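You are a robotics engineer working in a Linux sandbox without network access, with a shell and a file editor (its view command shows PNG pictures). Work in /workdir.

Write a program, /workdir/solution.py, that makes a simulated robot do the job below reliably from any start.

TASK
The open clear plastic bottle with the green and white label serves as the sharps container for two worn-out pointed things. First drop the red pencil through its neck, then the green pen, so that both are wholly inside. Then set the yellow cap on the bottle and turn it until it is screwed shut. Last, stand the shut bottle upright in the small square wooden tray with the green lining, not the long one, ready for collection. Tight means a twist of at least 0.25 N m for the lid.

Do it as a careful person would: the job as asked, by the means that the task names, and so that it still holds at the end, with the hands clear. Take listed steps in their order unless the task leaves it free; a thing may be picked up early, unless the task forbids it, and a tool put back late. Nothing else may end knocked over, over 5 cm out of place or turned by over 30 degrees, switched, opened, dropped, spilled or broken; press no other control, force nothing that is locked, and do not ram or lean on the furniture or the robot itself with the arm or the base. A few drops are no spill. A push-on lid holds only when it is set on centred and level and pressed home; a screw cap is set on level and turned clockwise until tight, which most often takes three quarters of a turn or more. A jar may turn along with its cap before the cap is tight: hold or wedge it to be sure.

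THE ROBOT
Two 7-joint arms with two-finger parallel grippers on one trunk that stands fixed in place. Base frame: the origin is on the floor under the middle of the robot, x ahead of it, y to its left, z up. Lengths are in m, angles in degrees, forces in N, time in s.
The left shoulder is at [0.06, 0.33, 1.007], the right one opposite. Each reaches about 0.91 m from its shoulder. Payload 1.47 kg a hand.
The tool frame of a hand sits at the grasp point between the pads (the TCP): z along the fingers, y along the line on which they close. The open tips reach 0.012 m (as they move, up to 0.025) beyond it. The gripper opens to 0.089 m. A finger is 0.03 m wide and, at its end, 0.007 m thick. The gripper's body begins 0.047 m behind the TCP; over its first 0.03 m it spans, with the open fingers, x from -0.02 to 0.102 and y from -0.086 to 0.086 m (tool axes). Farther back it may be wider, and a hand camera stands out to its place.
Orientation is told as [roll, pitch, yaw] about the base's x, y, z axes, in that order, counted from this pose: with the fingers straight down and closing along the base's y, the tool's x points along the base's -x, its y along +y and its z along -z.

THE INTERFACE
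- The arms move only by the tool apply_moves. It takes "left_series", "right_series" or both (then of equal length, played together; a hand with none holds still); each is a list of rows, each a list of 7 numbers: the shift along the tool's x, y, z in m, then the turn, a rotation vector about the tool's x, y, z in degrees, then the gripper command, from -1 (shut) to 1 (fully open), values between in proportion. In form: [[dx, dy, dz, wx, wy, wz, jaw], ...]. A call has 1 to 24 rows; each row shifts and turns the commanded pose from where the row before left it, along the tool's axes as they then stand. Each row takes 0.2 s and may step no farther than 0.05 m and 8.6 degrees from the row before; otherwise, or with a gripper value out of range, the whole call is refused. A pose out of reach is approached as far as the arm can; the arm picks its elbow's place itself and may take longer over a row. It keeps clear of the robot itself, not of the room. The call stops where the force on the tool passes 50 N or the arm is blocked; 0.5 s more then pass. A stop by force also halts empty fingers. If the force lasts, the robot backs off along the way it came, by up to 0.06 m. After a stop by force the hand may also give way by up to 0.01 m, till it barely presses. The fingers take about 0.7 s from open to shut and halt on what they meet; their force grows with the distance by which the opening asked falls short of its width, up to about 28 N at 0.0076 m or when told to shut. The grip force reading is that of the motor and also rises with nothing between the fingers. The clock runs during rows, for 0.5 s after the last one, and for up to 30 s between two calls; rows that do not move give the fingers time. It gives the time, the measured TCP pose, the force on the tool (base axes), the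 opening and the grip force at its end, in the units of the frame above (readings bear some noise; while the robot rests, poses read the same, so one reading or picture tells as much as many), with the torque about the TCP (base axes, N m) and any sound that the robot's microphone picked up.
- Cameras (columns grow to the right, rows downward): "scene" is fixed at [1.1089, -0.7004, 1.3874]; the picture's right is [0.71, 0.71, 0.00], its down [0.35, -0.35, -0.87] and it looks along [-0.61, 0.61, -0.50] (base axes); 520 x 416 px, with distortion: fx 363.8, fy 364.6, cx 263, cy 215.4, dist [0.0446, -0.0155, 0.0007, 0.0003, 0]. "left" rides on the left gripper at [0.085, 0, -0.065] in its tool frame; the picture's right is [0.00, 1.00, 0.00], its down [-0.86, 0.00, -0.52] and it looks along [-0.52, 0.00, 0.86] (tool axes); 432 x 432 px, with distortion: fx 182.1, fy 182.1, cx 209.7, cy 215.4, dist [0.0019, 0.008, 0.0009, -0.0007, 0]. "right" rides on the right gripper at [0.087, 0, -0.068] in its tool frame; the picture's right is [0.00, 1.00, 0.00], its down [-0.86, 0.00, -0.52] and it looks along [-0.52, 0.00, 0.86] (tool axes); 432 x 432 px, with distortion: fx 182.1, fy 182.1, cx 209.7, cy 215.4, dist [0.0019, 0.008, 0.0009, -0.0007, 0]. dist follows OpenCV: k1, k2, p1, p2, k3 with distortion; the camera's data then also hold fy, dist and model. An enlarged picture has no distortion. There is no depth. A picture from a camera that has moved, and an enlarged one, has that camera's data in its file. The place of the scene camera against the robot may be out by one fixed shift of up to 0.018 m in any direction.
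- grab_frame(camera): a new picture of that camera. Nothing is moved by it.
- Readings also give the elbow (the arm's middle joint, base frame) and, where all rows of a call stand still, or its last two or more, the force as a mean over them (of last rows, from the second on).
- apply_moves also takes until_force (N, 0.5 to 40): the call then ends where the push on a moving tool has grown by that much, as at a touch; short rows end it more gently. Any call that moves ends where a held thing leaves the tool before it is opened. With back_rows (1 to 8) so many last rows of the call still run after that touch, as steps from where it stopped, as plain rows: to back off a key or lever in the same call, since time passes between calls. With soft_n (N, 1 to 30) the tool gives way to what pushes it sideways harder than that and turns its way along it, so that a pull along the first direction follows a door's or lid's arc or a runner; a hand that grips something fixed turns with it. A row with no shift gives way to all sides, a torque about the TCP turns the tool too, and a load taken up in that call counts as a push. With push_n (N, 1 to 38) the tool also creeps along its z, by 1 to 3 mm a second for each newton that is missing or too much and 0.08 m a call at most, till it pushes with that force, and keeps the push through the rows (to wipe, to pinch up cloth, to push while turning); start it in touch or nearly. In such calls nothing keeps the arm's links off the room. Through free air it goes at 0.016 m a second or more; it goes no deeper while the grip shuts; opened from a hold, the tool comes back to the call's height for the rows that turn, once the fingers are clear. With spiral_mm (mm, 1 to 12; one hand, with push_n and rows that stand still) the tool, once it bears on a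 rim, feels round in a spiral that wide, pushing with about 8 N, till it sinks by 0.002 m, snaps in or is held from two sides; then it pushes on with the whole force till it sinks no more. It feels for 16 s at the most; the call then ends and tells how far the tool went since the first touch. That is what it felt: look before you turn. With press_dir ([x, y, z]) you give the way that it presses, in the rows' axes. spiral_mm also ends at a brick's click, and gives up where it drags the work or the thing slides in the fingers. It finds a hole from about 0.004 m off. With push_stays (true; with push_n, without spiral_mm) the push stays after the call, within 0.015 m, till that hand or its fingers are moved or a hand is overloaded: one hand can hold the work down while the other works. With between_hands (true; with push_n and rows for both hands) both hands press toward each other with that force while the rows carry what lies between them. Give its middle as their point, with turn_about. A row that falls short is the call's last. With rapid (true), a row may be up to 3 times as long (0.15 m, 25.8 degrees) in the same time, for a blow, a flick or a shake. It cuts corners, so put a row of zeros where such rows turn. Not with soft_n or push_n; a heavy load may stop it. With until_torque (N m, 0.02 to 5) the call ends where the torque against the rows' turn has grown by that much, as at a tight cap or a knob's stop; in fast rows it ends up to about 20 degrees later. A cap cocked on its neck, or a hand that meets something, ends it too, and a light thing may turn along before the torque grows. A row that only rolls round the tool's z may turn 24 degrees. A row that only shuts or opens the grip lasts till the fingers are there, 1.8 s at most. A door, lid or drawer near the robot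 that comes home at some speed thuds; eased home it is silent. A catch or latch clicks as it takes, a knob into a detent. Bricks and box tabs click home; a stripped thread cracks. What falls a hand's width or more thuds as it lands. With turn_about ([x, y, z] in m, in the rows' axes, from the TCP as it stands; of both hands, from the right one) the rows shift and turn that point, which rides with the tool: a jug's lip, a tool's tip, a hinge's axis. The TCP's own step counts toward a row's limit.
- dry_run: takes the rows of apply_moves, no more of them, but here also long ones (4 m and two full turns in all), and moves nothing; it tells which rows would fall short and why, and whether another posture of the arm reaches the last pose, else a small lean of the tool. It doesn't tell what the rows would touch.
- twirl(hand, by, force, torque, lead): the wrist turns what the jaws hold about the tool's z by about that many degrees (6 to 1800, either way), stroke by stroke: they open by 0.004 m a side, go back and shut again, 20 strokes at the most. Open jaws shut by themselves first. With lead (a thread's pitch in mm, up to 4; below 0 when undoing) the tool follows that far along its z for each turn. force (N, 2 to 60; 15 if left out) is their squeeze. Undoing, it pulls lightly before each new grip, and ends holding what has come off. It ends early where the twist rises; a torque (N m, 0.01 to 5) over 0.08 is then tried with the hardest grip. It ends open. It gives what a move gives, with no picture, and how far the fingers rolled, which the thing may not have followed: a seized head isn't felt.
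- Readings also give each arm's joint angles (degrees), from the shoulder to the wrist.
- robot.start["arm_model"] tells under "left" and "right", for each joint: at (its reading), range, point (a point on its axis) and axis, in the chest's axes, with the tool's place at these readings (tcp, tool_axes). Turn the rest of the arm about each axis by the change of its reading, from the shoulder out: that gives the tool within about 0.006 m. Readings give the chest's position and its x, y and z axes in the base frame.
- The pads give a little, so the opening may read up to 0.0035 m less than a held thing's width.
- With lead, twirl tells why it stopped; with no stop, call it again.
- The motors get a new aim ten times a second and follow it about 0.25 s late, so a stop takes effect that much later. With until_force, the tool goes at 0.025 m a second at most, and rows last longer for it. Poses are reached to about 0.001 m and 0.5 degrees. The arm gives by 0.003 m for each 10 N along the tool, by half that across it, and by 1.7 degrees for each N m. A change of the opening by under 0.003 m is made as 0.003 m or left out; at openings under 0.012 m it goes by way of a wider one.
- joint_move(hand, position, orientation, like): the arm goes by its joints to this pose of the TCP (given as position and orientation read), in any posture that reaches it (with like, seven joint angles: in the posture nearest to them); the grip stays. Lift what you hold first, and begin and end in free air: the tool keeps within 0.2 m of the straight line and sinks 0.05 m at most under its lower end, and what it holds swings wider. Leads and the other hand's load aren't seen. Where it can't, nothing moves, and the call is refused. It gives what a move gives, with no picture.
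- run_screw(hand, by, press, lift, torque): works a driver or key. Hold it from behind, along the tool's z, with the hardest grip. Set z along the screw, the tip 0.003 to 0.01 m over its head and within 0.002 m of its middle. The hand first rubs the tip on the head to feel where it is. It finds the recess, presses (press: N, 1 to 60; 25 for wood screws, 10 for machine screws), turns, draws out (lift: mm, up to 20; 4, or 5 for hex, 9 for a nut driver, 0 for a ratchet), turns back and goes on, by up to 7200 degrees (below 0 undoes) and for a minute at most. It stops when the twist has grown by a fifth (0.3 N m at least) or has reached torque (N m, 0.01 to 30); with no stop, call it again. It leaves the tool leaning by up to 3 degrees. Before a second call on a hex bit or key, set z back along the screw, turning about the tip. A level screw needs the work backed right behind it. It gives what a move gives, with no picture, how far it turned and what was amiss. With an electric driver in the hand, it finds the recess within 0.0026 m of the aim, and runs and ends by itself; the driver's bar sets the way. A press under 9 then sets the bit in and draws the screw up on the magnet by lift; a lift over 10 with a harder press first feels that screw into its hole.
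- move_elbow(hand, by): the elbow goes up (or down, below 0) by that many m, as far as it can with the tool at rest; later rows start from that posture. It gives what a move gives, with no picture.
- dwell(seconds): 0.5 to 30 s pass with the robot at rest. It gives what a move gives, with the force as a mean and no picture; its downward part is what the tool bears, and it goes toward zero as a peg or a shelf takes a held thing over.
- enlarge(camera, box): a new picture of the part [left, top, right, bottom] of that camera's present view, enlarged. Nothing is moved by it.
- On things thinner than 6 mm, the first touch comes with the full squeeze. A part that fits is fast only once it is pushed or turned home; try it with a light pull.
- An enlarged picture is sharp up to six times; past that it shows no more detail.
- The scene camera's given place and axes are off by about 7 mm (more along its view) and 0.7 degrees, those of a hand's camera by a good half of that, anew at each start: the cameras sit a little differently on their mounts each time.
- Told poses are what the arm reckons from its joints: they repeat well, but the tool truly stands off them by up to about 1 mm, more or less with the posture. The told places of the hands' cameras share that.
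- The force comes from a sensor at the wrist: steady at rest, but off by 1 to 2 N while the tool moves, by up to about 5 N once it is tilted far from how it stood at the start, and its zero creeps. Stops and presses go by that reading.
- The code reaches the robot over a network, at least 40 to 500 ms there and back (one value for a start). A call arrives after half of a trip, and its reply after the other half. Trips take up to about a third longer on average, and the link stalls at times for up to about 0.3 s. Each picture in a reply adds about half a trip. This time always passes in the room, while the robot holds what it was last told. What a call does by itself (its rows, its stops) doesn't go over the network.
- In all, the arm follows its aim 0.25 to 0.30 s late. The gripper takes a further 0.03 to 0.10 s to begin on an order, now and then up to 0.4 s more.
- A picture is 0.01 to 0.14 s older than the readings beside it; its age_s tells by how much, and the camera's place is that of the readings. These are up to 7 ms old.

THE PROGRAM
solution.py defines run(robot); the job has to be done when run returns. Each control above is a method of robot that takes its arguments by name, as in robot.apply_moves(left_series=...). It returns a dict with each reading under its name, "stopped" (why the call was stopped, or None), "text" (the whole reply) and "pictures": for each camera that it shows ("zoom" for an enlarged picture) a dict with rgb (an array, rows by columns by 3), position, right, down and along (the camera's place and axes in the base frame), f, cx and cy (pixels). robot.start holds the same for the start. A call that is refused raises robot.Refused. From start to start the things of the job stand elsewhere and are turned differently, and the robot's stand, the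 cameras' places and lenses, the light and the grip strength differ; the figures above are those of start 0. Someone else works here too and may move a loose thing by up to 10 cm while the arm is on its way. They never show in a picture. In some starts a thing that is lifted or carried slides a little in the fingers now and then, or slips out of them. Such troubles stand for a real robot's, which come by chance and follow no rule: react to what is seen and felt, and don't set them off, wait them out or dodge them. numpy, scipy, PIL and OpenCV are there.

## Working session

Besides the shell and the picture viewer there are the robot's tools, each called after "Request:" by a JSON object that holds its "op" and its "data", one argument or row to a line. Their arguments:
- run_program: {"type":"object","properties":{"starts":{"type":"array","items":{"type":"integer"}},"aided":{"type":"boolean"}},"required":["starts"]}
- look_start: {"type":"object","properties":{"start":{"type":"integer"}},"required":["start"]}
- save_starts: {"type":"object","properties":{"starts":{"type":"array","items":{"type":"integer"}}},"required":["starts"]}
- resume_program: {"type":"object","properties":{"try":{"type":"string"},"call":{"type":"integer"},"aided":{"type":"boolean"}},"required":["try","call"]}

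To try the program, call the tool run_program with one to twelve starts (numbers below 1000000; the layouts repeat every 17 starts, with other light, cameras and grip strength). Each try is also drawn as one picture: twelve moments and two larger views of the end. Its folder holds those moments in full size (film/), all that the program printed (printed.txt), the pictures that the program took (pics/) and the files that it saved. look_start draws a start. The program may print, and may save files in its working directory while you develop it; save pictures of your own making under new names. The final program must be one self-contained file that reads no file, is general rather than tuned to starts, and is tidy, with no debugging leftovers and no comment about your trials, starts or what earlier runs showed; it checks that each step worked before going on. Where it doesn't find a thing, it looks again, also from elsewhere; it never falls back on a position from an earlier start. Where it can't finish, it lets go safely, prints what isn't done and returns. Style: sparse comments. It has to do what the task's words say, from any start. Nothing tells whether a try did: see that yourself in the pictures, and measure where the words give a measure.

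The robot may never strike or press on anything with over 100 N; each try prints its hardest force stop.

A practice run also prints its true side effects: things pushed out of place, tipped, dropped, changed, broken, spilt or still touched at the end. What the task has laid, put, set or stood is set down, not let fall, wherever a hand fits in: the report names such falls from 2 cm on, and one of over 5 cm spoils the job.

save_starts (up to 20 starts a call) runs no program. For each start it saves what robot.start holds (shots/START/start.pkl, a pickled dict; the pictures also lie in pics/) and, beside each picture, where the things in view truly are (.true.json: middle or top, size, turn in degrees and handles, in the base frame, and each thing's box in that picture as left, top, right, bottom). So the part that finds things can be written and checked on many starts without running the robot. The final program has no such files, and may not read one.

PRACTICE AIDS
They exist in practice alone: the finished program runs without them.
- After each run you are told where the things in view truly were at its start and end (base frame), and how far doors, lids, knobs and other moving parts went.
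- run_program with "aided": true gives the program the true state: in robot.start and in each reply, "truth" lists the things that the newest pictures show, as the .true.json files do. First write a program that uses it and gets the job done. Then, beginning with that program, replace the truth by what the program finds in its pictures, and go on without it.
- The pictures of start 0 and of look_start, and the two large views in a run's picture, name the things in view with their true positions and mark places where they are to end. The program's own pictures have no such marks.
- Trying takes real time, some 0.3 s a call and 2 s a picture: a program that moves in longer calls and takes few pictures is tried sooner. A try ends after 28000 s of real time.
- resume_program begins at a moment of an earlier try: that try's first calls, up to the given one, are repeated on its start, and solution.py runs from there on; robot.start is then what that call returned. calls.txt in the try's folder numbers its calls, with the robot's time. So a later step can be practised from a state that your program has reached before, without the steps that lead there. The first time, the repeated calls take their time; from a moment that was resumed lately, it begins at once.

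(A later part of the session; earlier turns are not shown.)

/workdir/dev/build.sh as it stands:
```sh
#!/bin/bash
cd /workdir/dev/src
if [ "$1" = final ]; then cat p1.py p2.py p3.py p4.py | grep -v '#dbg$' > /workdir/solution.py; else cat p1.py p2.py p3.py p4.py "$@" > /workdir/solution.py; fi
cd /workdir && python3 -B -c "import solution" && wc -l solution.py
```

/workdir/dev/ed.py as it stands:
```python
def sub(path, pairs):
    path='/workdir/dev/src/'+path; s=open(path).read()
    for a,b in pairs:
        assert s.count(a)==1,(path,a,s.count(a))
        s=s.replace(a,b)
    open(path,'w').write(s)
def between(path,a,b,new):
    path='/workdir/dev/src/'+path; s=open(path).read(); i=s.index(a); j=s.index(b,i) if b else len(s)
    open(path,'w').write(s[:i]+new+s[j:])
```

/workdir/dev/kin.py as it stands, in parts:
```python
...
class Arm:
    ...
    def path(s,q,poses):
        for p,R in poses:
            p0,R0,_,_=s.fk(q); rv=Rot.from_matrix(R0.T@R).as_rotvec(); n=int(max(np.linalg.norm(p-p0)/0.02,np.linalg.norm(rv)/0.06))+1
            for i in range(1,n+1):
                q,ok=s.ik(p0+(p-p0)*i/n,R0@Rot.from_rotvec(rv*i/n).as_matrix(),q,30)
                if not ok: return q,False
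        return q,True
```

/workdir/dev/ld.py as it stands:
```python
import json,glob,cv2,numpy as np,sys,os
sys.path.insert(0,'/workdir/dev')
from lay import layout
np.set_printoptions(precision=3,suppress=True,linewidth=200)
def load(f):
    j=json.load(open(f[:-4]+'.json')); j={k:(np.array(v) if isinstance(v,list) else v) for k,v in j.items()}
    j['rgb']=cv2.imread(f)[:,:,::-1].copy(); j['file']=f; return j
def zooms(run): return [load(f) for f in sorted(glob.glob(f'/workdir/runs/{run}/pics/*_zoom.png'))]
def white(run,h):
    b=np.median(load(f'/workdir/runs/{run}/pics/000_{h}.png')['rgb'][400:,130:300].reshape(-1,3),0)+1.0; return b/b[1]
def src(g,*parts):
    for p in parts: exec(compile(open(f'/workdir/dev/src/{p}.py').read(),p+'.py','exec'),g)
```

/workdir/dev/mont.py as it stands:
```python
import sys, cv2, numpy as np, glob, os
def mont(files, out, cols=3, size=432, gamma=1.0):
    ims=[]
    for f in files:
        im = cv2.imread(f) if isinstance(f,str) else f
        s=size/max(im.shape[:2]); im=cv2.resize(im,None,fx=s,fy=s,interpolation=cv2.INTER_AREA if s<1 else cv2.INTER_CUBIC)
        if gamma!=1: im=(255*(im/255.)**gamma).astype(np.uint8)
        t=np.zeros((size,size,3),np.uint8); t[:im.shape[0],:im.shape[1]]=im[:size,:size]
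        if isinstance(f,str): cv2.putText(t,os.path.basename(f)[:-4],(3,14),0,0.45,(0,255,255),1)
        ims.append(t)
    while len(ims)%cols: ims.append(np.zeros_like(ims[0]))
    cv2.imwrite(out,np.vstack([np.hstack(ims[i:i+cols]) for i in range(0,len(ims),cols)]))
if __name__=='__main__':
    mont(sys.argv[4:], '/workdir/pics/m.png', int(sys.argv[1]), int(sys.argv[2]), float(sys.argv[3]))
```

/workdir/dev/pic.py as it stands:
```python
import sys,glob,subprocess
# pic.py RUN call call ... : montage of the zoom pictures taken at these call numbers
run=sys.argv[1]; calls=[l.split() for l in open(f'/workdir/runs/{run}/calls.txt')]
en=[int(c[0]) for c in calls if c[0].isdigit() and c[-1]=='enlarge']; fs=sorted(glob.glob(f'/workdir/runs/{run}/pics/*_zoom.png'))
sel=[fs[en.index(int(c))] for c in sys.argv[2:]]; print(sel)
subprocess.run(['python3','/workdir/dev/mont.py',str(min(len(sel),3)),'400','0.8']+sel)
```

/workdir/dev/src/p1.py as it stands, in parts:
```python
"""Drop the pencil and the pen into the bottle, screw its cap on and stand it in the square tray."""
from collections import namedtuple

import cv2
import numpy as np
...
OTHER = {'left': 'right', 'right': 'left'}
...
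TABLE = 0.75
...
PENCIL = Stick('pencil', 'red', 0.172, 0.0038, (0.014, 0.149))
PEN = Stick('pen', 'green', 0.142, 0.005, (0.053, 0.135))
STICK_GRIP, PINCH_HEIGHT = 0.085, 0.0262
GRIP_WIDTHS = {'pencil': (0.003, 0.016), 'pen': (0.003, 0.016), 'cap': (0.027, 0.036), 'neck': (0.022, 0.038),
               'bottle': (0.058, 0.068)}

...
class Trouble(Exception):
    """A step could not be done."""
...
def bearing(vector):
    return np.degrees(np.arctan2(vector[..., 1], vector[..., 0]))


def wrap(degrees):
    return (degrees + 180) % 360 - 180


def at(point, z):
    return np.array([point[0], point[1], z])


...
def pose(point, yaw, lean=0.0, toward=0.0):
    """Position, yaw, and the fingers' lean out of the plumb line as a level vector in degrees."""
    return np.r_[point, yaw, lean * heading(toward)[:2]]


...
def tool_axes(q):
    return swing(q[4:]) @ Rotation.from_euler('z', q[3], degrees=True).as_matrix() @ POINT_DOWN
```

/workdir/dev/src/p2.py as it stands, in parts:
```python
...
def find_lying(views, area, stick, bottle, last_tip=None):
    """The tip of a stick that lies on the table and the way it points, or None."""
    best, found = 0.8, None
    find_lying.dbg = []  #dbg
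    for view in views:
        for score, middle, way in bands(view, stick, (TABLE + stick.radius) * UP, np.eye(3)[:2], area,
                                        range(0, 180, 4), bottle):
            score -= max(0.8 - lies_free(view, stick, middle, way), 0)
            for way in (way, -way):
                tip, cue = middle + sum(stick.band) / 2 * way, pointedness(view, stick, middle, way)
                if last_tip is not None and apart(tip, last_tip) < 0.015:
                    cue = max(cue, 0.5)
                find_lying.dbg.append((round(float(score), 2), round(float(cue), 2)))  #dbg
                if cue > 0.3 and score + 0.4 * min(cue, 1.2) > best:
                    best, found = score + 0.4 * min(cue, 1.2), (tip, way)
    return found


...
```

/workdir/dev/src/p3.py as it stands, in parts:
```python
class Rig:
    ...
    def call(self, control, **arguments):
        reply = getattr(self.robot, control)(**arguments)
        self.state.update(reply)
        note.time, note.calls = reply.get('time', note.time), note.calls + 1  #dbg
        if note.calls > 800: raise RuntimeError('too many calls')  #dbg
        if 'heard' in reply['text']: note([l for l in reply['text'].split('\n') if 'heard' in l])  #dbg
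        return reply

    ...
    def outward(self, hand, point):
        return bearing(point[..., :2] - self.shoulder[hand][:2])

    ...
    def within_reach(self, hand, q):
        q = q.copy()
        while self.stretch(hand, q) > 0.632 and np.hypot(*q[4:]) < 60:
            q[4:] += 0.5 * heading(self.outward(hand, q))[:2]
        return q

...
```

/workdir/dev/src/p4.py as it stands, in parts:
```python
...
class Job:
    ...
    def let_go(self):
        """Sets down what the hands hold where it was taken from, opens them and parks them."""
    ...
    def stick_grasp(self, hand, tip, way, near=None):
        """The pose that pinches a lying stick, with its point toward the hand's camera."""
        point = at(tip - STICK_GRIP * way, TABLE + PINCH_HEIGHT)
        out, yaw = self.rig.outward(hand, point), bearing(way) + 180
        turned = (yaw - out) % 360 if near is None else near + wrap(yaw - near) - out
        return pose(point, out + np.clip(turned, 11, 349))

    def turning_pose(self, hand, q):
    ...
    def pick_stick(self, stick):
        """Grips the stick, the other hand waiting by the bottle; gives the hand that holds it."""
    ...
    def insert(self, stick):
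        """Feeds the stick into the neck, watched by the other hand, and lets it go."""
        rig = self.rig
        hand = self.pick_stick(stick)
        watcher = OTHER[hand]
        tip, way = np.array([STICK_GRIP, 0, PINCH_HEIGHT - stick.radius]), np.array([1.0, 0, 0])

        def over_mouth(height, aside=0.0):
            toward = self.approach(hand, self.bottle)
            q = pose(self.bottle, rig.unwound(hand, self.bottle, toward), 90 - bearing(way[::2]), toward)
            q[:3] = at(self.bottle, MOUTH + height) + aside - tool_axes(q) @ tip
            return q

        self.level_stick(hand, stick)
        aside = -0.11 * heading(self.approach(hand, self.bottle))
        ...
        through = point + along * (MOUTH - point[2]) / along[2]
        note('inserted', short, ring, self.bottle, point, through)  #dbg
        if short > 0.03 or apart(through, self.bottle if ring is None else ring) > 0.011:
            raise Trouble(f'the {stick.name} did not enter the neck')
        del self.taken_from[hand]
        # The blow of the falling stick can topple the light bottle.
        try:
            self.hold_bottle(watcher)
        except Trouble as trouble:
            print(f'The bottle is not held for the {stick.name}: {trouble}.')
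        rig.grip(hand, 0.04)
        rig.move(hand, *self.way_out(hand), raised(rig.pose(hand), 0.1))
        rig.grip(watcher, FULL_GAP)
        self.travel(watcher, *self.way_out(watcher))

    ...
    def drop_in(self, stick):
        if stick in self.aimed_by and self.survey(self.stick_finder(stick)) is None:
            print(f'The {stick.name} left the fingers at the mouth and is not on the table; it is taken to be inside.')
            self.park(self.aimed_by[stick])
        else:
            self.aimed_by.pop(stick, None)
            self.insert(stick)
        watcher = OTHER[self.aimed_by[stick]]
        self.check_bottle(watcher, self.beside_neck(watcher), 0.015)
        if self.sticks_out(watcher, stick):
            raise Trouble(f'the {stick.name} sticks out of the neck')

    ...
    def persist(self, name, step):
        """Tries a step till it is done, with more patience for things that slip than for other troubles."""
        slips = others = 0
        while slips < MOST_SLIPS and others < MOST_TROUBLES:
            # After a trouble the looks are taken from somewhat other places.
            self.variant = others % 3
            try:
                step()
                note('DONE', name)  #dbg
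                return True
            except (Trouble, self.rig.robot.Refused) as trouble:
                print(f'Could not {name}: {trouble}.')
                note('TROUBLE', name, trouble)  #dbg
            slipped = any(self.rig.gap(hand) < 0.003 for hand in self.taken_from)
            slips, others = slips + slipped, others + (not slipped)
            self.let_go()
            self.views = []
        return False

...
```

```bash
cd /workdir; grep -n "stick pen\|TROUBLE\|survey" runs/019_start78/log.txt | cut -c1-300; echo; grep -n "stick pen\|TROUBLE\|survey" runs/013_start44/log.txt | cut -c1-300; cat dev/t9.py | head -40
```

```text
5:7.9#10 survey [ 0.5474 -0.0726  0.9475] (array([0.283 , 0.2217, 0.2817, 0.2071]), np.float64(1.0500547975301742), np.float64(0.18648748397827147))
19:37.6#23 stick pencil (array([ 0.6737, -0.08  ,  0.7538]), array([0.0724, 0.9974, 0.    ])) [(1.0, 1.18), (1.0, -0.73), (0.62, -3.3), (0.62, 0.11)]
21:40.2#25 stick pencil (array([ 0.6734, -0.08  ,  0.7538]), array([0.0716, 0.9974, 0.    ])) [(0.99, 0.53), (0.99, -0.79), (0.62, -3.41), (0.62, 0.09)]
35:59.4#35 TROUBLE drop the pencil in stopped in row 5 (right hand): the held thing left the tool
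46:85.5#51 survey [ 0.547  -0.0685  0.9475] (array([0.294 , 0.1839, 0.2616, 0.2099]), np.float64(1.0082279473543168), np.float64(0.1934520363807678))
54:116.6#59 stick pencil (array([ 0.6236, -0.1   ,  0.7538]), array([-0.7694, -0.6388, -0.    ])) [(0.67, -0.77), (0.67, 1.59), (0.52, -0.46), (0.52, 0.22)]
56:118.5#61 stick pencil (array([ 0.6235, -0.1007,  0.7538]), array([-0.7689, -0.6394, -0.    ])) [(0.97, -0.93), (0.97, 0.77), (0.62, -0.32), (0.62, -3.13)]
70:137.0#71 TROUBLE drop the pencil in stopped in row 6 (right hand): the held thing left the tool
81:160.2#87 survey [ 0.547  -0.0686  0.9475] (array([0.2958, 0.2117, 0.233 , 0.2065]), np.float64(1.006175935268402), np.float64(0.19448976516723632))
86:173.7#97 survey [ 0.5471 -0.069   0.9475] (array([0.2974, 0.1955, 0.2737, 0.2195]), np.float64(1.0456350177526474), np.float64(0.19183194637298584))
117:232.1#126 stick pencil (array([ 0.5872, -0.1169,  0.7538]), array([-0.2808, -0.9598, -0.    ])) [(0.67, -0.44), (0.67, 1.09), (0.63, -0.2), (0.63, -0.35)]
119:233.9#128 stick pencil (array([ 0.5891, -0.1097,  0.7538]), array([-0.2777, -0.9607, -0.    ])) [(0.79, -1.46), (0.79, 0.5), (0.56, 0.04), (0.56, -3.57)]
159:310.9#165 stick pen (array([ 0.594 , -0.3428,  0.755 ]), array([ 0.9507, -0.31  , -0.    ])) [(0.97, -1.06), (0.97, 0.68), (0.34, 0.07), (0.34, -0.79)]
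161:312.8#167 stick pen (array([ 0.4132, -0.2839,  0.755 ]), array([-0.9496,  0.3134,  0.    ])) [(0.97, 0.62), (0.97, 0.62), (0.05, -0.01), (0.05, -1.06)]
162:312.8#167 TROUBLE drop the pen in the pen was no longer where it had been seen
173:335.1#187 survey [0.5465 0.0596 0.9475] (array([0.2611, 0.2422, 0.2799, 0.2502, 0.2475, 0.    ]), np.float64(1.3369187384843826), np.float64(0.1854763090610504))
180:357.3#194 stick pen (array([ 0.5939, -0.3438,  0.755 ]), array([ 0.9486, -0.3166, -0.    ])) [(0.98, -0.41), (0.98, 0.5), (0.29, -0.02), (0.29, -0.67)]
182:359.2#196 stick pen (array([ 0.5919, -0.3434,  0.755 ]), array([ 0.9489, -0.3155, -0.    ])) [(0.98, 0.12), (0.98, 0.64), (0.05, -0.02), (0.05, -1.33)]

3:2.8#5 survey [ 0.5461 -0.0775  0.9475] [0.2458 0.    ]
16:25.4#17 stick pencil (array([ 0.6738, -0.0814,  0.7538]), array([0.0722, 0.9974, 0.    ])) [(1.0, 1.29), (1.0, -0.69), (0.64, -3.19), (0.64, 0.06)]
18:26.9#19 stick pencil (array([ 0.6738, -0.0813,  0.7538]), array([0.0731, 0.9973, 0.    ])) [(1.0, 1.31), (1.0, -0.43), (0.62, -3.47), (0.62, 0.05)]
41:56.4#37 stick pen (array([ 0.5935, -0.3426,  0.755 ]), array([ 0.9474, -0.3199, -0.    ])) [(0.96, -0.22), (0.96, 0.5), (0.21, 0.04), (0.21, -0.78)]
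43:57.9#39 stick pen (array([ 0.4135, -0.2825,  0.755 ]), array([-0.9489,  0.3154,  0.    ])) [(0.96, 0.75), (0.96, 0.73), (0.1, -0.01), (0.1, -0.92)]
44:57.9#39 TROUBLE drop the pen in the pen was no longer where it had been seen
51:73.2#49 survey [ 0.5481 -0.0671  0.9475] [0.2639 0.    ]
58:87.5#55 stick pen (array([ 0.5933, -0.343 ,  0.755 ]), array([ 0.9483, -0.3173, -0.    ])) [(0.96, -0.73), (0.96, 0.5), (0.13, -0.09), (0.13, -0.9)]
60:89.0#57 stick pen (array([ 0.5923, -0.3407,  0.755 ]), array([ 0.9524, -0.3048, -0.    ])) [(0.97, 0.63), (0.97, 0.75), (0.09, -0.01), (0.09, -0.74)]
import sys,re,pickle; sys.path.insert(0,'dev')
from ld import *
g=globals(); src(g,'p1','p2','p3','p4')
class R: start=pickle.load(open('/workdir/shots/0/start.pkl','rb'))
job=Job(R); print(job.rig.pose('left'),job.rig.pose('right'))
import subprocess
for s in range(17):
    L=layout(s); job.bottle=at(L['water bottle'][0],RING); job.front={0:.415,1:.415,3:.415,5:.415,6:.515,12:.515}.get(s,.465); o=f"{s} b{L['water bottle'][0]}"
    for st in (PENCIL,PEN):
        if st.name not in L: o+=' ?'; continue
        c,y=L[st.name]; way=heading(float(y)); tip=at(c,TABLE)+way*st.length/2
        h=job.stick_hand(tip,way); q=job.stick_grasp(h,tip,way); t=job.turning_pose(h,q)
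        o+=f" | {h} {q[:2]} {q[3]:.0f} -> "+('None' if t is None else f"{t[:2]} {t[3]:.0f}")
    print(o)
```

```bash
cd /workdir; python3 dev/pic.py 019_start78 165 167 196
```

```text
['/workdir/runs/019_start78/pics/198_zoom.png', '/workdir/runs/019_start78/pics/200_zoom.png', '/workdir/runs/019_start78/pics/231_zoom.png']
```

View /workdir/pics/m.png

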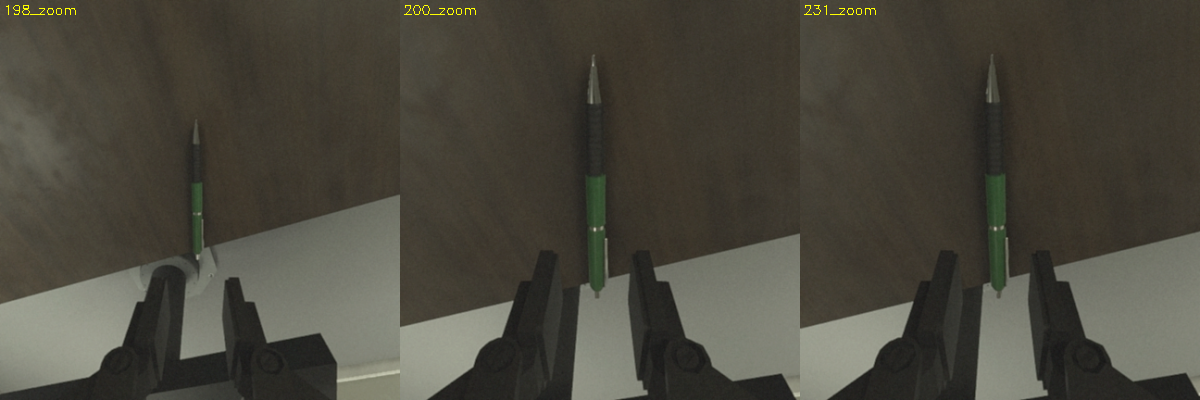

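```bash
cd /workdir; python3 - <<'E'
import sys; sys.path.insert(0,'dev')
from ed import *
sub('p2.py',[("cue = max(cue, 0.5)","cue = max(cue + 0.3, 0.5)")])
sub('p3.py',[("""        reply = getattr(self.robot, control)(**arguments)
""","""        try:
            reply = getattr(self.robot, control)(**arguments)
        except self.robot.Refused as refusal:
            raise Trouble(f'the robot refused ({refusal})') from refusal
""")])
sub('p1.py',[("from collections import namedtuple\n","from collections import namedtuple\nfrom contextlib import suppress\n")])
sub('p4.py',[
("""        return pose(point, out + np.clip(turned, 11, 349))
""","""        q = self.rig.within_reach(hand, pose(point, out + np.clip(turned, 11, 349)))
        # A hand that has to lean keeps its fingertips on the stick and their corners off the table.
        axes = tool_axes(q)
        q[:3] = at(point, TABLE + np.abs(axes[2, :2]) @ FINGERTIP) - PINCH_HEIGHT * axes[:, 2]
        return q
"""),
("""        hand = self.pick_stick(stick)
        watcher = OTHER[hand]
""","""        hand = self.pick_stick(stick)
        self.aimed_by.pop(stick, None)
        watcher = OTHER[hand]
"""),
("""            self.aimed_by.pop(stick, None)
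            self.insert(stick)
""","""            self.insert(stick)
"""),
("except (Trouble, self.rig.robot.Refused) as trouble:","except Trouble as trouble:"),
("""            self.let_go()
            self.views = []
""","""            with suppress(Trouble):
                self.let_go()
            self.views = []
"""),
])
sub('p1.py',[("STICK_GRIP, PINCH_HEIGHT = 0.085, 0.0262\n","STICK_GRIP, PINCH_HEIGHT = 0.085, 0.0262\nFINGERTIP = 0.015, 0.0105\n")])
E
cat > dev/src/x_lean.py <<'E'


def _leaning(self, hand, tip, way, near=None):
    point = at(tip - STICK_GRIP * way, TABLE + PINCH_HEIGHT)
    out, yaw = self.rig.outward(hand, point), bearing(way) + 180
    turned = (yaw - out) % 360 if near is None else near + wrap(yaw - near) - out
    q = pose(point, out + np.clip(turned, 11, 349), 12, out)
    axes = tool_axes(q)
    q[:3] = at(point, TABLE + np.abs(axes[2, :2]) @ FINGERTIP) - PINCH_HEIGHT * axes[:, 2]
    return q


Job.stick_grasp = _leaning


def run(robot):
    job = Job(robot)
    job.persist('drop the pencil in', lambda: job.drop_in(PENCIL)) and job.persist('drop the pen in', lambda: job.drop_in(PEN))
E
dev/build.sh x_lean.py
```

```text
1242 solution.py
```

Request:
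{"op": "run_program", "data": {
  "starts": [66,67,68,69,70,71,73,74]
}}

```text
start 66: the program ran to its end; ended at 173 s after 94 calls; force stops 0; side effects: none; picture: runs/021_start66/film.png
truly, at the start (base frame, m): pencil middle [0.631, -0.108, 0.754], turned 12.0 degrees; water bottle middle [0.646, 0.097, 0.856], turned -17.0 degrees; pen middle [0.623, -0.297, 0.755], turned -44.0 degrees; weighing tray top [0.552, 0.428, 0.755], turned 121.0 degrees
truly, at the end (base frame, m): pencil middle [0.646, 0.092, 0.84], turned 113.0 degrees; water bottle middle [0.646, 0.096, 0.856], turned -18.0 degrees; pen middle [0.635, 0.112, 0.825], turned -67.0 degrees; weighing tray top [0.552, 0.428, 0.755], turned 121.0 degrees; lid middle [0.63, 0.17, 0.756], turned -90.0 degrees; score card middle [0.81, 0.01, 0.75], turned -86.0 degrees; eraser middle [0.765, -0.085, 0.756], turned -15.0 degrees; clock minutes button middle [0.771, -0.159, 0.771], slid to -0.0 (shut 0.0, open 0.003); rubber stamp middle [0.92, 0.14, 0.789], turned -80.0 degrees; sponge middle [0.8, 0.315, 0.766]; clock start button middle [0.771, -0.198, 0.771], slid to -0.0 (shut 0.0, open 0.003); clock rocker middle [0.819, -0.22, 0.813], turned to -6.0 degrees (shut -6.0, open 6.0)
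truly, parts that move: clock rocker turns from -6 (shut) to 6 (open) degrees: -6 at the start, -6 to -6 on the way, -6 at the end; clock start button slides from 0 (shut) to 3 (open) mm: -0 at the start, -0 to -0 on the way, -0 at the end; clock minutes button slides from 0 (shut) to 3 (open) mm: -0 at the start, -0 to -0 on the way, -0 at the end; clock reset button slides from 0 (shut) to 3 (open) mm: -0 at the start, -0 to -0 on the way, -0 at the end; ink pad lid turns from 0 (shut) to 130 (open) degrees: -0 at the start, -0 to -0 on the way, -0 at the end; kitchen scale tare button slides from 0 (shut) to 2 (open) mm: -0 at the start, -0 to -0 on the way, -0 at the end; clock power switch slides from 0 (shut) to 14 (open) mm: 14 at the start, 14 to 14 on the way, 14 at the end

start 67: the program ran to its end; ended at 254 s after 147 calls; force stops 0; side effects: none; picture: runs/021_start67/film.png
truly, at the start (base frame, m): pencil middle [0.684, -0.268, 0.754], turned 76.0 degrees; water bottle middle [0.598, 0.025, 0.856], turned 36.0 degrees; pen middle [0.546, -0.123, 0.755], turned 51.0 degrees; weighing tray top [0.621, 0.209, 0.755], turned -105.0 degrees
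truly, at the end (base frame, m): pencil middle [0.596, 0.027, 0.84], turned -30.0 degrees; water bottle middle [0.6, 0.024, 0.856], turned 36.0 degrees; pen middle [0.604, 0.01, 0.825], turned 114.0 degrees; weighing tray top [0.621, 0.209, 0.755], turned -105.0 degrees; lid middle [0.63, 0.12, 0.756], turned -90.0 degrees; eraser middle [0.765, -0.135, 0.756], turned -15.0 degrees; weighing tray middle [0.621, 0.209, 0.758], turned -105.0 degrees; score card middle [0.81, -0.04, 0.75], turned -86.0 degrees; clock minutes button middle [0.771, -0.209, 0.771], slid to -0.0 (shut 0.0, open 0.003)
truly, parts that move: clock rocker turns from -6 (shut) to 6 (open) degrees: -6 at the start, -6 to -6 on the way, -6 at the end; clock minutes button slides from 0 (shut) to 3 (open) mm: -0 at the start, -0 to -0 on the way, -0 at the end; clock start button slides from 0 (shut) to 3 (open) mm: -0 at the start, -0 to -0 on the way, -0 at the end; clock reset button slides from 0 (shut) to 3 (open) mm: -0 at the start, -0 to -0 on the way, -0 at the end; clock power switch slides from 0 (shut) to 14 (open) mm: 14 at the start, 14 to 14 on the way, 14 at the end; battery lid turns from 0 (shut) to 88 (open) degrees: -0 at the start, -0 to -0 on the way, -0 at the end; battery lid catch slides from 0 (shut) to 9 (open) mm: 0 at the start, 0 to 0 on the way, 0 at the end; ink pad lid turns from 0 (shut) to 130 (open) degrees: -0 at the start, -0 to -0 on the way, -0 at the end
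Could not drop the pencil in: the pencil is not in the fingers.
Could not drop the pencil in: the pencil is not in the fingers.

start 68: the program ran to its end; ended at 220 s after 125 calls; force stops 0; side effects: none; picture: runs/021_start68/film.png
truly, at the start (base frame, m): pencil middle [0.446, -0.298, 0.754], turned 65.0 degrees; water bottle middle [0.489, 0.134, 0.856], turned 25.0 degrees; pen middle [0.603, -0.491, 0.755], turned 164.0 degrees; weighing tray top [0.626, 0.301, 0.755], turned -93.0 degrees
truly, at the end (base frame, m): pencil middle [0.496, 0.132, 0.84], turned 180.0 degrees; water bottle middle [0.492, 0.134, 0.856], turned 27.0 degrees; pen middle [0.485, 0.134, 0.823], turned 64.0 degrees; weighing tray top [0.626, 0.301, 0.755], turned -93.0 degrees; lid middle [0.58, 0.17, 0.756], turned -90.0 degrees; weighing tray middle [0.626, 0.301, 0.758], turned -93.0 degrees
truly, parts that move: clock rocker turns from -6 (shut) to 6 (open) degrees: -6 at the start, -6 to -6 on the way, -6 at the end; clock start button slides from 0 (shut) to 3 (open) mm: -0 at the start, -0 to -0 on the way, -0 at the end; clock minutes button slides from 0 (shut) to 3 (open) mm: -0 at the start, -0 to -0 on the way, -0 at the end; clock reset button slides from 0 (shut) to 3 (open) mm: -0 at the start, -0 to -0 on the way, -0 at the end; clock power switch slides from 0 (shut) to 14 (open) mm: 14 at the start, 14 to 14 on the way, 14 at the end; battery lid catch slides from 0 (shut) to 9 (open) mm: 0 at the start, 0 to 0 on the way, 0 at the end; battery lid turns from 0 (shut) to 88 (open) degrees: -0 at the start, -0 to -0 on the way, -0 at the end; kitchen scale tare button slides from 0 (shut) to 2 (open) mm: -0 at the start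, -0 to -0 on the way, -0 at the end
Could not drop the pen in: the pen is not in the fingers.

start 69: the program ran to its end; ended at 190 s after 92 calls; force stops 0; side effects: none; picture: runs/021_start69/film.png
truly, at the start (base frame, m): pencil middle [0.637, 0.022, 0.754], turned -85.0 degrees; water bottle middle [0.522, -0.064, 0.856], turned 29.0 degrees; pen middle [0.456, -0.443, 0.755], turned 57.0 degrees; weighing tray top [0.476, 0.345, 0.755], turned 179.0 degrees
truly, at the end (base frame, m): pencil middle [0.52, -0.066, 0.84], turned 68.0 degrees; water bottle middle [0.521, -0.065, 0.856], turned 28.0 degrees; pen middle [0.515, -0.056, 0.822], turned 30.0 degrees; weighing tray top [0.476, 0.345, 0.755], turned 179.0 degrees; eraser middle [0.715, -0.135, 0.756], turned -15.0 degrees; lid middle [0.58, 0.12, 0.756], turned -90.0 degrees; clock minutes button middle [0.721, -0.209, 0.771], slid to -0.0 (shut 0.0, open 0.003); clock start button middle [0.721, -0.248, 0.771], slid to -0.0 (shut 0.0, open 0.003); clock rocker middle [0.769, -0.27, 0.813], turned to -6.0 degrees (shut -6.0, open 6.0); score card middle [0.76, -0.04, 0.75], turned -86.0 degrees; clock reset button middle [0.721, -0.287, 0.771], slid to -0.0 (shut 0.0, open 0.003)
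truly, parts that move: clock rocker turns from -6 (shut) to 6 (open) degrees: -6 at the start, -6 to -6 on the way, -6 at the end; clock minutes button slides from 0 (shut) to 3 (open) mm: -0 at the start, -0 to -0 on the way, -0 at the end; clock start button slides from 0 (shut) to 3 (open) mm: -0 at the start, -0 to -0 on the way, -0 at the end; clock reset button slides from 0 (shut) to 3 (open) mm: -0 at the start, -0 to -0 on the way, -0 at the end; clock power switch slides from 0 (shut) to 14 (open) mm: 14 at the start, 14 to 14 on the way, 14 at the end; battery lid turns from 0 (shut) to 88 (open) degrees: -0 at the start, -0 to -0 on the way, -0 at the end; ink pad lid turns from 0 (shut) to 130 (open) degrees: -0 at the start, -0 to -0 on the way, -0 at the end; battery lid catch slides from 0 (shut) to 9 (open) mm: 0 at the start, 0 to 0 on the way, 0 at the end

start 70: the program ran to its end; ended at 179 s after 97 calls; force stops 0; side effects: none; picture: runs/021_start70/film.png
truly, at the start (base frame, m): pencil middle [0.618, 0.032, 0.754], turned -151.0 degrees; water bottle middle [0.636, -0.135, 0.856], turned -13.0 degrees; pen middle [0.615, -0.325, 0.755], turned 104.0 degrees; weighing tray top [0.586, 0.314, 0.755], turned 156.0 degrees
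truly, at the end (base frame, m): pencil middle [0.633, -0.141, 0.84], turned 75.0 degrees; water bottle middle [0.634, -0.135, 0.856], turned -13.0 degrees; pen middle [0.626, -0.128, 0.823], turned 4.0 degrees; weighing tray top [0.586, 0.314, 0.755], turned 156.0 degrees; clock minutes button middle [0.771, -0.209, 0.771], slid to -0.0 (shut 0.0, open 0.003); clock rocker middle [0.819, -0.27, 0.813], turned to -6.0 degrees (shut -6.0, open 6.0); clock start button middle [0.771, -0.248, 0.771], slid to -0.0 (shut 0.0, open 0.003); eraser middle [0.765, -0.135, 0.756], turned -15.0 degrees; clock reset button middle [0.771, -0.287, 0.771], slid to -0.0 (shut 0.0, open 0.003); chess clock middle [0.813, -0.27, 0.779], turned -90.0 degrees; clock power switch middle [0.771, -0.335, 0.772], slid to 0.014 (shut 0.0, open 0.014); score card middle [0.81, -0.04, 0.75], turned -86.0 degrees; battery lid middle [0.86, -0.27, 0.778], turned to -0.0 degrees (shut 0.0, open 88.0); lid middle [0.63, 0.12, 0.756], turned -90.0 degrees; battery lid catch middle [0.866, -0.308, 0.781], slid to 0.0 (shut 0.0, open 0.009)
truly, parts that move: clock rocker turns from -6 (shut) to 6 (open) degrees: -6 at the start, -6 to -6 on the way, -6 at the end; clock minutes button slides from 0 (shut) to 3 (open) mm: -0 at the start, -0 to -0 on the way, -0 at the end; clock start button slides from 0 (shut) to 3 (open) mm: -0 at the start, -0 to -0 on the way, -0 at the end; clock reset button slides from 0 (shut) to 3 (open) mm: -0 at the start, -0 to -0 on the way, -0 at the end; battery lid turns from 0 (shut) to 88 (open) degrees: -0 at the start, -0 to -0 on the way, -0 at the end; battery lid catch slides from 0 (shut) to 9 (open) mm: 0 at the start, 0 to 0 on the way, 0 at the end; ink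 pad lid turns from 0 (shut) to 130 (open) degrees: -0 at the start, -0 to -0 on the way, -0 at the end; clock power switch slides from 0 (shut) to 14 (open) mm: 14 at the start, 14 to 14 on the way, 14 at the end

start 71: the program ran to its end; ended at 250 s after 127 calls; force stops 0; side effects: none; picture: runs/021_start71/film.png
truly, at the start (base frame, m): pencil middle [0.453, -0.109, 0.754], turned 94.0 degrees; water bottle middle [0.671, 0.021, 0.856], turned -32.0 degrees; pen middle [0.511, -0.358, 0.755], turned 167.0 degrees; weighing tray top [0.622, 0.256, 0.755], turned 2.0 degrees
truly, at the end (base frame, m): pencil middle [0.672, 0.021, 0.84], turned -131.0 degrees; water bottle middle [0.672, 0.02, 0.856], turned -32.0 degrees; pen middle [0.661, 0.022, 0.821], turned -93.0 degrees; weighing tray top [0.622, 0.256, 0.755], turned 2.0 degrees; lid middle [0.58, 0.12, 0.756], turned -90.0 degrees; score card middle [0.76, -0.04, 0.75], turned -86.0 degrees; eraser middle [0.715, -0.135, 0.756], turned -15.0 degrees; clock minutes button middle [0.721, -0.209, 0.771], slid to -0.0 (shut 0.0, open 0.003); rubber stamp middle [0.87, 0.09, 0.789], turned -80.0 degrees; clock rocker middle [0.769, -0.27, 0.813], turned to -6.0 degrees (shut -6.0, open 6.0); clock start button middle [0.721, -0.248, 0.771], slid to -0.0 (shut 0.0, open 0.003); weighing tray middle [0.622, 0.256, 0.758], turned 2.0 degrees; black queen middle [0.925, -0.12, 0.788], turned -90.0 degrees; chess clock middle [0.763, -0.27, 0.779], turned -90.0 degrees; sponge middle [0.75, 0.265, 0.766]; clock reset button middle [0.721, -0.287, 0.771], slid to -0.0 (shut 0.0, open 0.003)
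truly, parts that move: clock rocker turns from -6 (shut) to 6 (open) degrees: -6 at the start, -6 to -6 on the way, -6 at the end; clock minutes button slides from 0 (shut) to 3 (open) mm: -0 at the start, -0 to -0 on the way, -0 at the end; clock start button slides from 0 (shut) to 3 (open) mm: -0 at the start, -0 to -0 on the way, -0 at the end; clock reset button slides from 0 (shut) to 3 (open) mm: -0 at the start, -0 to -0 on the way, -0 at the end; clock power switch slides from 0 (shut) to 14 (open) mm: 14 at the start, 14 to 14 on the way, 14 at the end; kitchen scale tare button slides from 0 (shut) to 2 (open) mm: -0 at the start, -0 to -0 on the way, -0 at the end; ink pad lid turns from 0 (shut) to 130 (open) degrees: -0 at the start, -0 to -0 on the way, -0 at the end; battery lid turns from 0 (shut) to 88 (open) degrees: -0 at the start, -0 to -0 on the way, -0 at the end
Could not drop the pencil in: the pencil is not in the fingers.

start 73: the program ran to its end; ended at 428 s after 233 calls; force stops 0; side effects: none; picture: runs/021_start73/film.png
truly, at the start (base frame, m): pencil middle [0.564, -0.176, 0.754], turned 108.0 degrees; water bottle middle [0.636, -0.034, 0.856], turned 36.0 degrees; pen middle [0.595, -0.5, 0.755], turned -135.0 degrees; weighing tray top [0.583, 0.226, 0.755], turned 31.0 degrees
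truly, at the end (base frame, m): pencil middle [0.597, 0.004, 0.84], turned -139.0 degrees; water bottle middle [0.592, -0.001, 0.856], turned 36.0 degrees; pen middle [0.595, -0.007, 0.821], turned 180.0 degrees; weighing tray top [0.583, 0.226, 0.755], turned 31.0 degrees; lid middle [0.58, 0.12, 0.756], turned -90.0 degrees; eraser middle [0.715, -0.135, 0.756], turned -15.0 degrees; score card middle [0.76, -0.04, 0.75], turned -86.0 degrees; clock minutes button middle [0.721, -0.209, 0.771], slid to -0.0 (shut 0.0, open 0.003); weighing tray middle [0.583, 0.226, 0.758], turned 31.0 degrees; clock rocker middle [0.769, -0.27, 0.813], turned to -6.0 degrees (shut -6.0, open 6.0); rubber stamp middle [0.87, 0.09, 0.789], turned -80.0 degrees; chess clock middle [0.763, -0.27, 0.779], turned -90.0 degrees
truly, parts that move: clock rocker turns from -6 (shut) to 6 (open) degrees: -6 at the start, -6 to -6 on the way, -6 at the end; clock minutes button slides from 0 (shut) to 3 (open) mm: -0 at the start, -0 to -0 on the way, -0 at the end; clock start button slides from 0 (shut) to 3 (open) mm: -0 at the start, -0 to -0 on the way, -0 at the end; clock reset button slides from 0 (shut) to 3 (open) mm: -0 at the start, -0 to -0 on the way, -0 at the end; clock power switch slides from 0 (shut) to 14 (open) mm: 14 at the start, 14 to 14 on the way, 14 at the end; battery lid turns from 0 (shut) to 88 (open) degrees: -0 at the start, -0 to -0 on the way, -0 at the end; battery lid catch slides from 0 (shut) to 9 (open) mm: 0 at the start, 0 to 0 on the way, 0 at the end; ink pad lid turns from 0 (shut) to 130 (open) degrees: -0 at the start, -0 to -0 on the way, -0 at the end
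Could not drop the pencil in: stopped in row 6 (right hand): the held thing left the tool.
Could not drop the pen in: stopped in row 4 (right hand): the held thing left the tool.
Could not drop the pen in: stopped in row 3 (right hand): the held thing left the tool.

start 74: the program ran to its end; ended at 160 s after 92 calls; force stops 0; side effects: none; picture: runs/021_start74/film.png
truly, at the start (base frame, m): pencil middle [0.586, -0.14, 0.754], turned 79.0 degrees; water bottle middle [0.624, 0.058, 0.856], turned -41.0 degrees; pen middle [0.712, -0.195, 0.755], turned -85.0 degrees; weighing tray top [0.785, 0.108, 0.755], turned -79.0 degrees
truly, at the end (base frame, m): pencil middle [0.617, 0.057, 0.84], turned 6.0 degrees; water bottle middle [0.623, 0.058, 0.856], turned -42.0 degrees; pen middle [0.628, 0.057, 0.821], turned -110.0 degrees; weighing tray top [0.785, 0.108, 0.755], turned -79.0 degrees; lid middle [0.68, 0.17, 0.756], turned -90.0 degrees; weighing tray middle [0.785, 0.108, 0.758], turned -79.0 degrees; eraser middle [0.815, -0.085, 0.756], turned -15.0 degrees; score card middle [0.86, 0.01, 0.75], turned -86.0 degrees; clock minutes button middle [0.821, -0.159, 0.771], slid to -0.0 (shut 0.0, open 0.003)
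truly, parts that move: clock minutes button slides from 0 (shut) to 3 (open) mm: -0 at the start, -0 to -0 on the way, -0 at the end; clock start button slides from 0 (shut) to 3 (open) mm: -0 at the start, -0 to -0 on the way, -0 at the end; clock rocker turns from -6 (shut) to 6 (open) degrees: -6 at the start, -6 to -6 on the way, -6 at the end; clock reset button slides from 0 (shut) to 3 (open) mm: -0 at the start, -0 to -0 on the way, -0 at the end; clock power switch slides from 0 (shut) to 14 (open) mm: 14 at the start, 14 to 14 on the way, 14 at the end; battery lid turns from 0 (shut) to 88 (open) degrees: -0 at the start, -0 to -0 on the way, -0 at the end; battery lid catch slides from 0 (shut) to 9 (open) mm: 0 at the start, 0 to 0 on the way, 0 at the end
```

```bash
cd /workdir; for s in 66 67 68 69 70 71 73 74; do echo == $s; grep " took \| held \|TROUBLE\|SHORT\| inserted" runs/021_start$s/log.txt | sed 's/array//g' | cut -c1-200; done
```

```text
== 66
46.2#31 took pencil 0.0069 [ 0.0002 -0.0001  0.0009 -0.174   0.073  -0.0097] [0.1, -0.3, -0.1]
55.4#36 held 0.93 0.5925925925925926 [0.0826 0.     0.0412] [ 0.9809 -0.      0.1943] [0.     0.     0.0248]
60.8#39 held 0.91 0.7407407407407407 [ 0.0854 -0.      0.0436] [ 0.9806 -0.      0.196 ] [0.     0.     0.0265]
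60.8#39 inserted 0.00048219500092772094 [0.6448 0.0969 0.9475] [0.6462 0.0961 0.9475] [0.6454 0.0973 0.9111] [0.6454 0.0972 0.963 ]
120.8#69 took pen 0.0109 [ 0.0002 -0.0002  0.0001  0.3623  0.1638  0.4431] [-0.2, 0.0, -0.2]
130.1#74 held 0.97 0.6296296296296297 [ 0.0871 -0.      0.0376] [0.9901 0.     0.1406] [ 0.     -0.      0.0252]
135.6#77 held 0.91 0.7037037037037037 [ 0.0885 -0.      0.0374] [0.9923 0.     0.1236] [ 0.     -0.      0.0264]
135.6#77 inserted -0.0016578555869886102 [0.6423 0.0962 0.9475] [0.6458 0.0961 0.9475] [0.6464 0.0955 0.91  ] [0.6466 0.0964 0.963 ]
== 67
42.2#29 took pencil 0.0 [ 0.0005 -0.0006  0.0026 -0.3436 -0.2673 -0.0354] [0.1, 0.3, 1.0]
42.2#29 TROUBLE drop the pencil in the pencil is not in the fingers
83.6#56 took pencil 0.0 [ 0.0007  0.0006  0.0024  0.097   0.3163 -0.2563] [-0.1, 0.0, 3.5]
83.6#56 TROUBLE drop the pencil in the pencil is not in the fingers
122.9#83 took pencil 0.0068 [ 0.     -0.0003 -0.0011  0.0057  0.0535  0.0596] [0.2, 0.4, 0.2]
133.1#88 held 0.83 0.7962962962962963 [0.0827 0.     0.0305] [0.9972 0.     0.0754] [0.     0.     0.0242]
138.5#91 held 0.9 0.6851851851851852 [0.084  0.     0.0305] [0.9972 0.     0.0748] [0.     0.     0.0242]
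138.5#91 inserted -0.0001271000711703385 [0.5982 0.0249 0.9475] [0.6003 0.0241 0.9475] [0.6005 0.0249 0.913 ] [0.6003 0.0247 0.963 ]
203.0#122 took pen 0.0124 [-0.0001 -0.0005  0.0008 -0.0714 -0.351   0.2899] [0.0, 0.2, 0.3]
213.0#127 held 0.96 0.7407407407407407 [ 0.083  -0.      0.0453] [0.9784 0.     0.2065] [ 0.     -0.      0.0278]
218.5#130 held 0.83 0.6481481481481481 [0.0814 0.     0.0432] [ 0.9825 -0.      0.1864] [0.     0.     0.0277]
218.5#130 inserted -0.00013462543039266528 [0.6017 0.0238 0.9475] [0.601  0.0244 0.9475] [0.6011 0.0225 0.9129] [0.6013 0.0235 0.963 ]
== 68
44.2#33 took pencil 0.0067 [-0.0008 -0.0001 -0.0001 -0.1538  0.204   0.1201] [0.0, 0.3, 0.3]
55.4#38 held 0.99 0.6666666666666666 [ 0.0912 -0.      0.0352] [ 0.9937 -0.      0.112 ] [ 0.     -0.      0.0249]
61.4#41 held 0.9 0.6481481481481481 [ 0.0882 -0.      0.0357] [ 0.9945 -0.      0.1044] [ 0.     -0.      0.0264]
61.4#41 inserted -0.00035065737603878766 [0.4893 0.1337 0.9475] [0.4899 0.1333 0.9475] [0.4903 0.1338 0.9155] [0.4902 0.1343 0.963 ]
126.6#72 took pen 0.0115 [-0.0005  0.0003  0.0004  0.1582 -0.154   0.3157] [0.0, -0.1, -0.1]
129.6#74 roll right 300 239.2 stopped in row 4 (right hand): the held thing left the tool; the commanded pose is now the measured one
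129.6#74 TROUBLE drop the pen in the pen is not in the fingers
167.0#101 took pen 0.0099 [-0.0001  0.0012  0.0001 -0.1399 -0.3059 -0.3324] [-0.4, 0.5, 2.0]
179.4#106 held 0.87 0.6851851851851852 [0.0902 0.     0.0087] [ 0.9857 -0.     -0.1684] [0.     0.     0.0241]
185.2#109 held 0.88 0.7037037037037037 [0.087  0.     0.0122] [ 0.9886 -0.     -0.1506] [0.     0.     0.0255]
185.2#109 inserted -0.00017671126397278414 [0.4911 0.134  0.9475] [0.4918 0.1336 0.9475] [0.4917 0.1368 0.9166] [0.492  0.1359 0.963 ]
== 69
51.2#30 took pencil 0.0072 [-0.0008  0.0002 -0.0006 -0.102  -0.1581  0.2887] [-0.3, 0.0, -0.1]
62.3#35 held 0.87 0.7037037037037037 [0.0869 0.     0.017 ] [ 0.9959 -0.     -0.0909] [0.    0.    0.025]
68.4#38 held 0.87 0.6296296296296297 [0.085  0.     0.0184] [ 0.9957 -0.     -0.0928] [0.     0.     0.0263]
68.4#38 inserted -0.0005807662055691276 [ 0.521  -0.0627  0.9475] [ 0.5219 -0.0628  0.9475] [ 0.5221 -0.0615  0.9144] [ 0.5223 -0.0615  0.963 ]
135.3#68 took pen 0.0124 [-0.0003 -0.0001 -0.0003  0.0758  0.1308 -0.2252] [0.2, 0.1, -0.2]
147.1#73 held 0.84 0.6481481481481481 [0.0868 0.     0.0309] [ 0.9986 -0.      0.0536] [0.     0.     0.0262]
153.1#76 held 0.72 0.5925925925925926 [0.0923 0.     0.0303] [0.9993 0.     0.0364] [0.     0.     0.0269]
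153.1#76 inserted -0.00016496000380694653 [ 0.5211 -0.063   0.9475] [ 0.521  -0.0628  0.9475] [ 0.52   -0.0639  0.9074] [ 0.5204 -0.063   0.963 ]
== 70
45.3#29 took pencil 0.0072 [-0.0001  0.0005 -0.001  -0.1084  0.1114 -0.1314] [0.4, 0.3, 0.0]
55.6#34 held 0.98 0.6851851851851852 [ 0.0848 -0.      0.0169] [ 0.9933  0.     -0.1158] [ 0.     -0.      0.0268]
60.9#37 held 0.78 0.6481481481481481 [ 0.0854 -0.      0.0157] [ 0.9938  0.     -0.1108] [ 0.     -0.      0.0252]
60.9#37 inserted -1.1822463974020536e-05 [ 0.6359 -0.1361  0.9475] [ 0.6358 -0.1355  0.9475] [ 0.6363 -0.1345  0.9122] [ 0.6362 -0.1344  0.963 ]
127.2#72 took pen 0.0125 [-0.0002 -0.     -0.0005  0.3539  0.0276  0.2875] [-0.1, -0.4, 0.0]
137.6#77 held 0.92 0.7407407407407407 [0.0846 0.     0.0204] [ 0.999  0.    -0.045] [0.     0.     0.0242]
142.9#80 held 0.48 0.5740740740740741 [ 0.0864 -0.      0.0186] [ 0.999   0.     -0.0445] [ 0.     -0.      0.0225]
142.9#80 inserted -0.0012114892253817233 [ 0.6349 -0.1346  0.9475] [ 0.6347 -0.1344  0.9475] [ 0.6347 -0.1368  0.9101] [ 0.6345 -0.1366  0.963 ]
== 71
52.1#35 took pencil 0.0018 [ 0.0012 -0.0002  0.0026  0.443   0.4686 -0.403 ] [-1.0, -1.8, 6.2]
52.1#35 TROUBLE drop the pencil in the pencil is not in the fingers
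98.5#62 took pencil 0.0066 [-0.     -0.0002 -0.0003 -0.2812 -0.0557 -0.1378] [-0.4, -0.5, 0.6]
111.5#67 held 0.85 0.7407407407407407 [ 0.0806 -0.      0.0295] [ 0.9949 -0.      0.1012] [ 0.     -0.      0.0213]
117.6#70 held 0.87 0.7222222222222222 [0.077  0.     0.0305] [ 0.996 -0.     0.089] [0.     0.     0.0236]
117.6#70 inserted -0.0003535110783774442 [0.6717 0.0198 0.9475] [0.6713 0.0192 0.9475] [0.6722 0.02   0.9124] [0.6722 0.0206 0.963 ]
192.6#102 took pen 0.0105 [ 0.0005 -0.0002  0.0004  0.1425 -0.1288 -0.1619] [0.8, -1.5, 3.0]
204.5#107 held 0.87 0.7037037037037037 [ 0.089  -0.      0.0034] [ 0.9785  0.     -0.206 ] [ 0.     -0.      0.0221]
210.6#110 held 0.87 0.6111111111111112 [ 0.0798 -0.      0.0072] [ 0.9787  0.     -0.2055] [ 0.     -0.      0.0239]
210.6#110 inserted -0.0006631241924951459 [0.6688 0.0188 0.9475] [0.6719 0.0187 0.9475] [0.6718 0.0207 0.9186] [0.6719 0.0207 0.963 ]
== 73
48.4#33 took pencil 0.0068 [ 0.     -0.0006 -0.0007 -0.3639  0.0557  0.1622] [-0.3, -0.1, -0.1]
58.3#37 move right [0.596, -0.161, 0.906, 72.145, 27.594, 85.665] rows 9 miss [-0.5, 0.2, -0.1, 0.2, -0.2, 0.1] j [-15, 31, 9, 120, 97, 81, 28] stopped in row 6 (right hand): the held thing left the t
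58.3#37 move left [0.511, 0.006, 1.102, -17.355, 43.906, -13.721] rows 9 miss [34.5, 81.3, 15.3, 9.1, 0.2, 7.7] j [-69, 39, 120, 120, -74, 60, -113] stopped in row 6 (right hand): the held thing left 
58.3#37 TROUBLE drop the pencil in stopped in row 6 (right hand): the held thing left the tool
146.6#86 took neck 0.0255 [-0.0008 -0.0001  0.0002 -0.1065 -0.2136  0.1977] [-0.1, 0.1, 0.0]
178.3#105 took pencil 0.0068 [ 0.0003 -0.0004 -0.0002 -0.4671  0.1165 -0.1027] [0.0, 0.0, 0.5]
187.0#110 held 0.81 0.8703703703703703 [ 0.091  -0.      0.0068] [ 0.9819  0.     -0.1892] [ 0.     -0.      0.0243]
192.9#113 held 0.9 0.6481481481481481 [ 0.0887 -0.      0.0083] [ 0.9815  0.     -0.1912] [ 0.     -0.      0.0255]
192.9#113 inserted -7.167040606481656e-05 [ 0.5892 -0.0007  0.9475] [ 0.5924 -0.0011  0.9475] [0.5928 0.0002 0.9155] [0.5928 0.0003 0.963 ]
253.5#143 took pen 0.0108 [ 0.0002  0.001  -0.0008  0.1009 -0.0448  0.0577] [0.3, -0.2, -0.1]
255.0#144 move right [0.585, -0.46, 0.808, 44.163, 0.0, 0.0] rows 4 miss [3.4, -6.0, 0.7, 0.1, 2.8, -0.7] j [-150, -36, 131, 111, 37, 47, 97] stopped in row 4 (right hand): the held thing left the too
255.0#144 TROUBLE drop the pen in stopped in row 4 (right hand): the held thing left the tool
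310.7#174 took pen 0.0097 [ 0.0013  0.      0.0004  0.0789  0.0795 -0.2684] [0.3, 0.3, 0.0]
314.5#177 move right [0.585, -0.46, 0.909, 31.097, 77.066, 46.485] rows 12 miss [0.6, 1.1, -77.0, 0.2, -59.7, -35.9] j [-76, 34, 60, 123, -26, 28, 146] stopped in row 3 (right hand): the held thing le
314.5#177 TROUBLE drop the pen in stopped in row 3 (right hand): the held thing left the tool
370.8#208 took pen 0.0099 [-0.0001 -0.0005 -0.0005 -0.3174  0.0334 -0.128 ] [0.3, 0.1, 0.1]
380.5#213 held 0.94 0.5185185185185185 [ 0.0894 -0.      0.0064] [ 0.9826 -0.     -0.1856] [ 0.     -0.      0.0232]
387.0#216 held 0.88 0.7222222222222222 [ 0.0875 -0.      0.0081] [ 0.9848 -0.     -0.1736] [ 0.     -0.      0.0236]
387.0#216 inserted -9.607685419765755e-05 [ 0.5885 -0.0012  0.9475] [ 0.5924 -0.0018  0.9475] [ 0.5922 -0.0007  0.9152] [ 0.5922 -0.0014  0.963 ]
== 74
38.7#29 took pencil 0.0068 [-0.0003 -0.0004 -0.0008  0.1951 -0.2149  0.0592] [-0.2, -0.1, 0.1]
48.6#34 held 0.75 0.7962962962962963 [ 0.0952 -0.      0.0356] [0.994  0.     0.1097] [ 0.     -0.      0.0251]
54.0#37 held 0.87 0.6296296296296297 [ 0.0908 -0.      0.0361] [0.9935 0.     0.1135] [ 0.     -0.      0.0257]
54.0#37 inserted 3.7277028141602386e-05 [0.622  0.0593 0.9475] [0.6231 0.0588 0.9475] [0.6235 0.0601 0.9175] [0.6236 0.0598 0.963 ]
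112.1#67 took pen 0.0099 [-0.0005 -0.0004 -0.0004  0.2069  0.1203  0.3355] [-0.2, -0.4, 0.2]
120.3#72 held 0.89 0.5555555555555556 [ 0.0936 -0.      0.0194] [ 0.9993 -0.     -0.0366] [ 0.     -0.      0.0228]
125.5#75 held 0.74 0.7037037037037037 [ 0.0907 -0.      0.0201] [ 0.9995 -0.     -0.0303] [ 0.     -0.      0.0228]
125.5#75 inserted 0.0009100883892299017 [0.622  0.0591 0.9475] [0.6223 0.0593 0.9475] [0.6224 0.0599 0.9167] [0.6222 0.0597 0.963 ]
```

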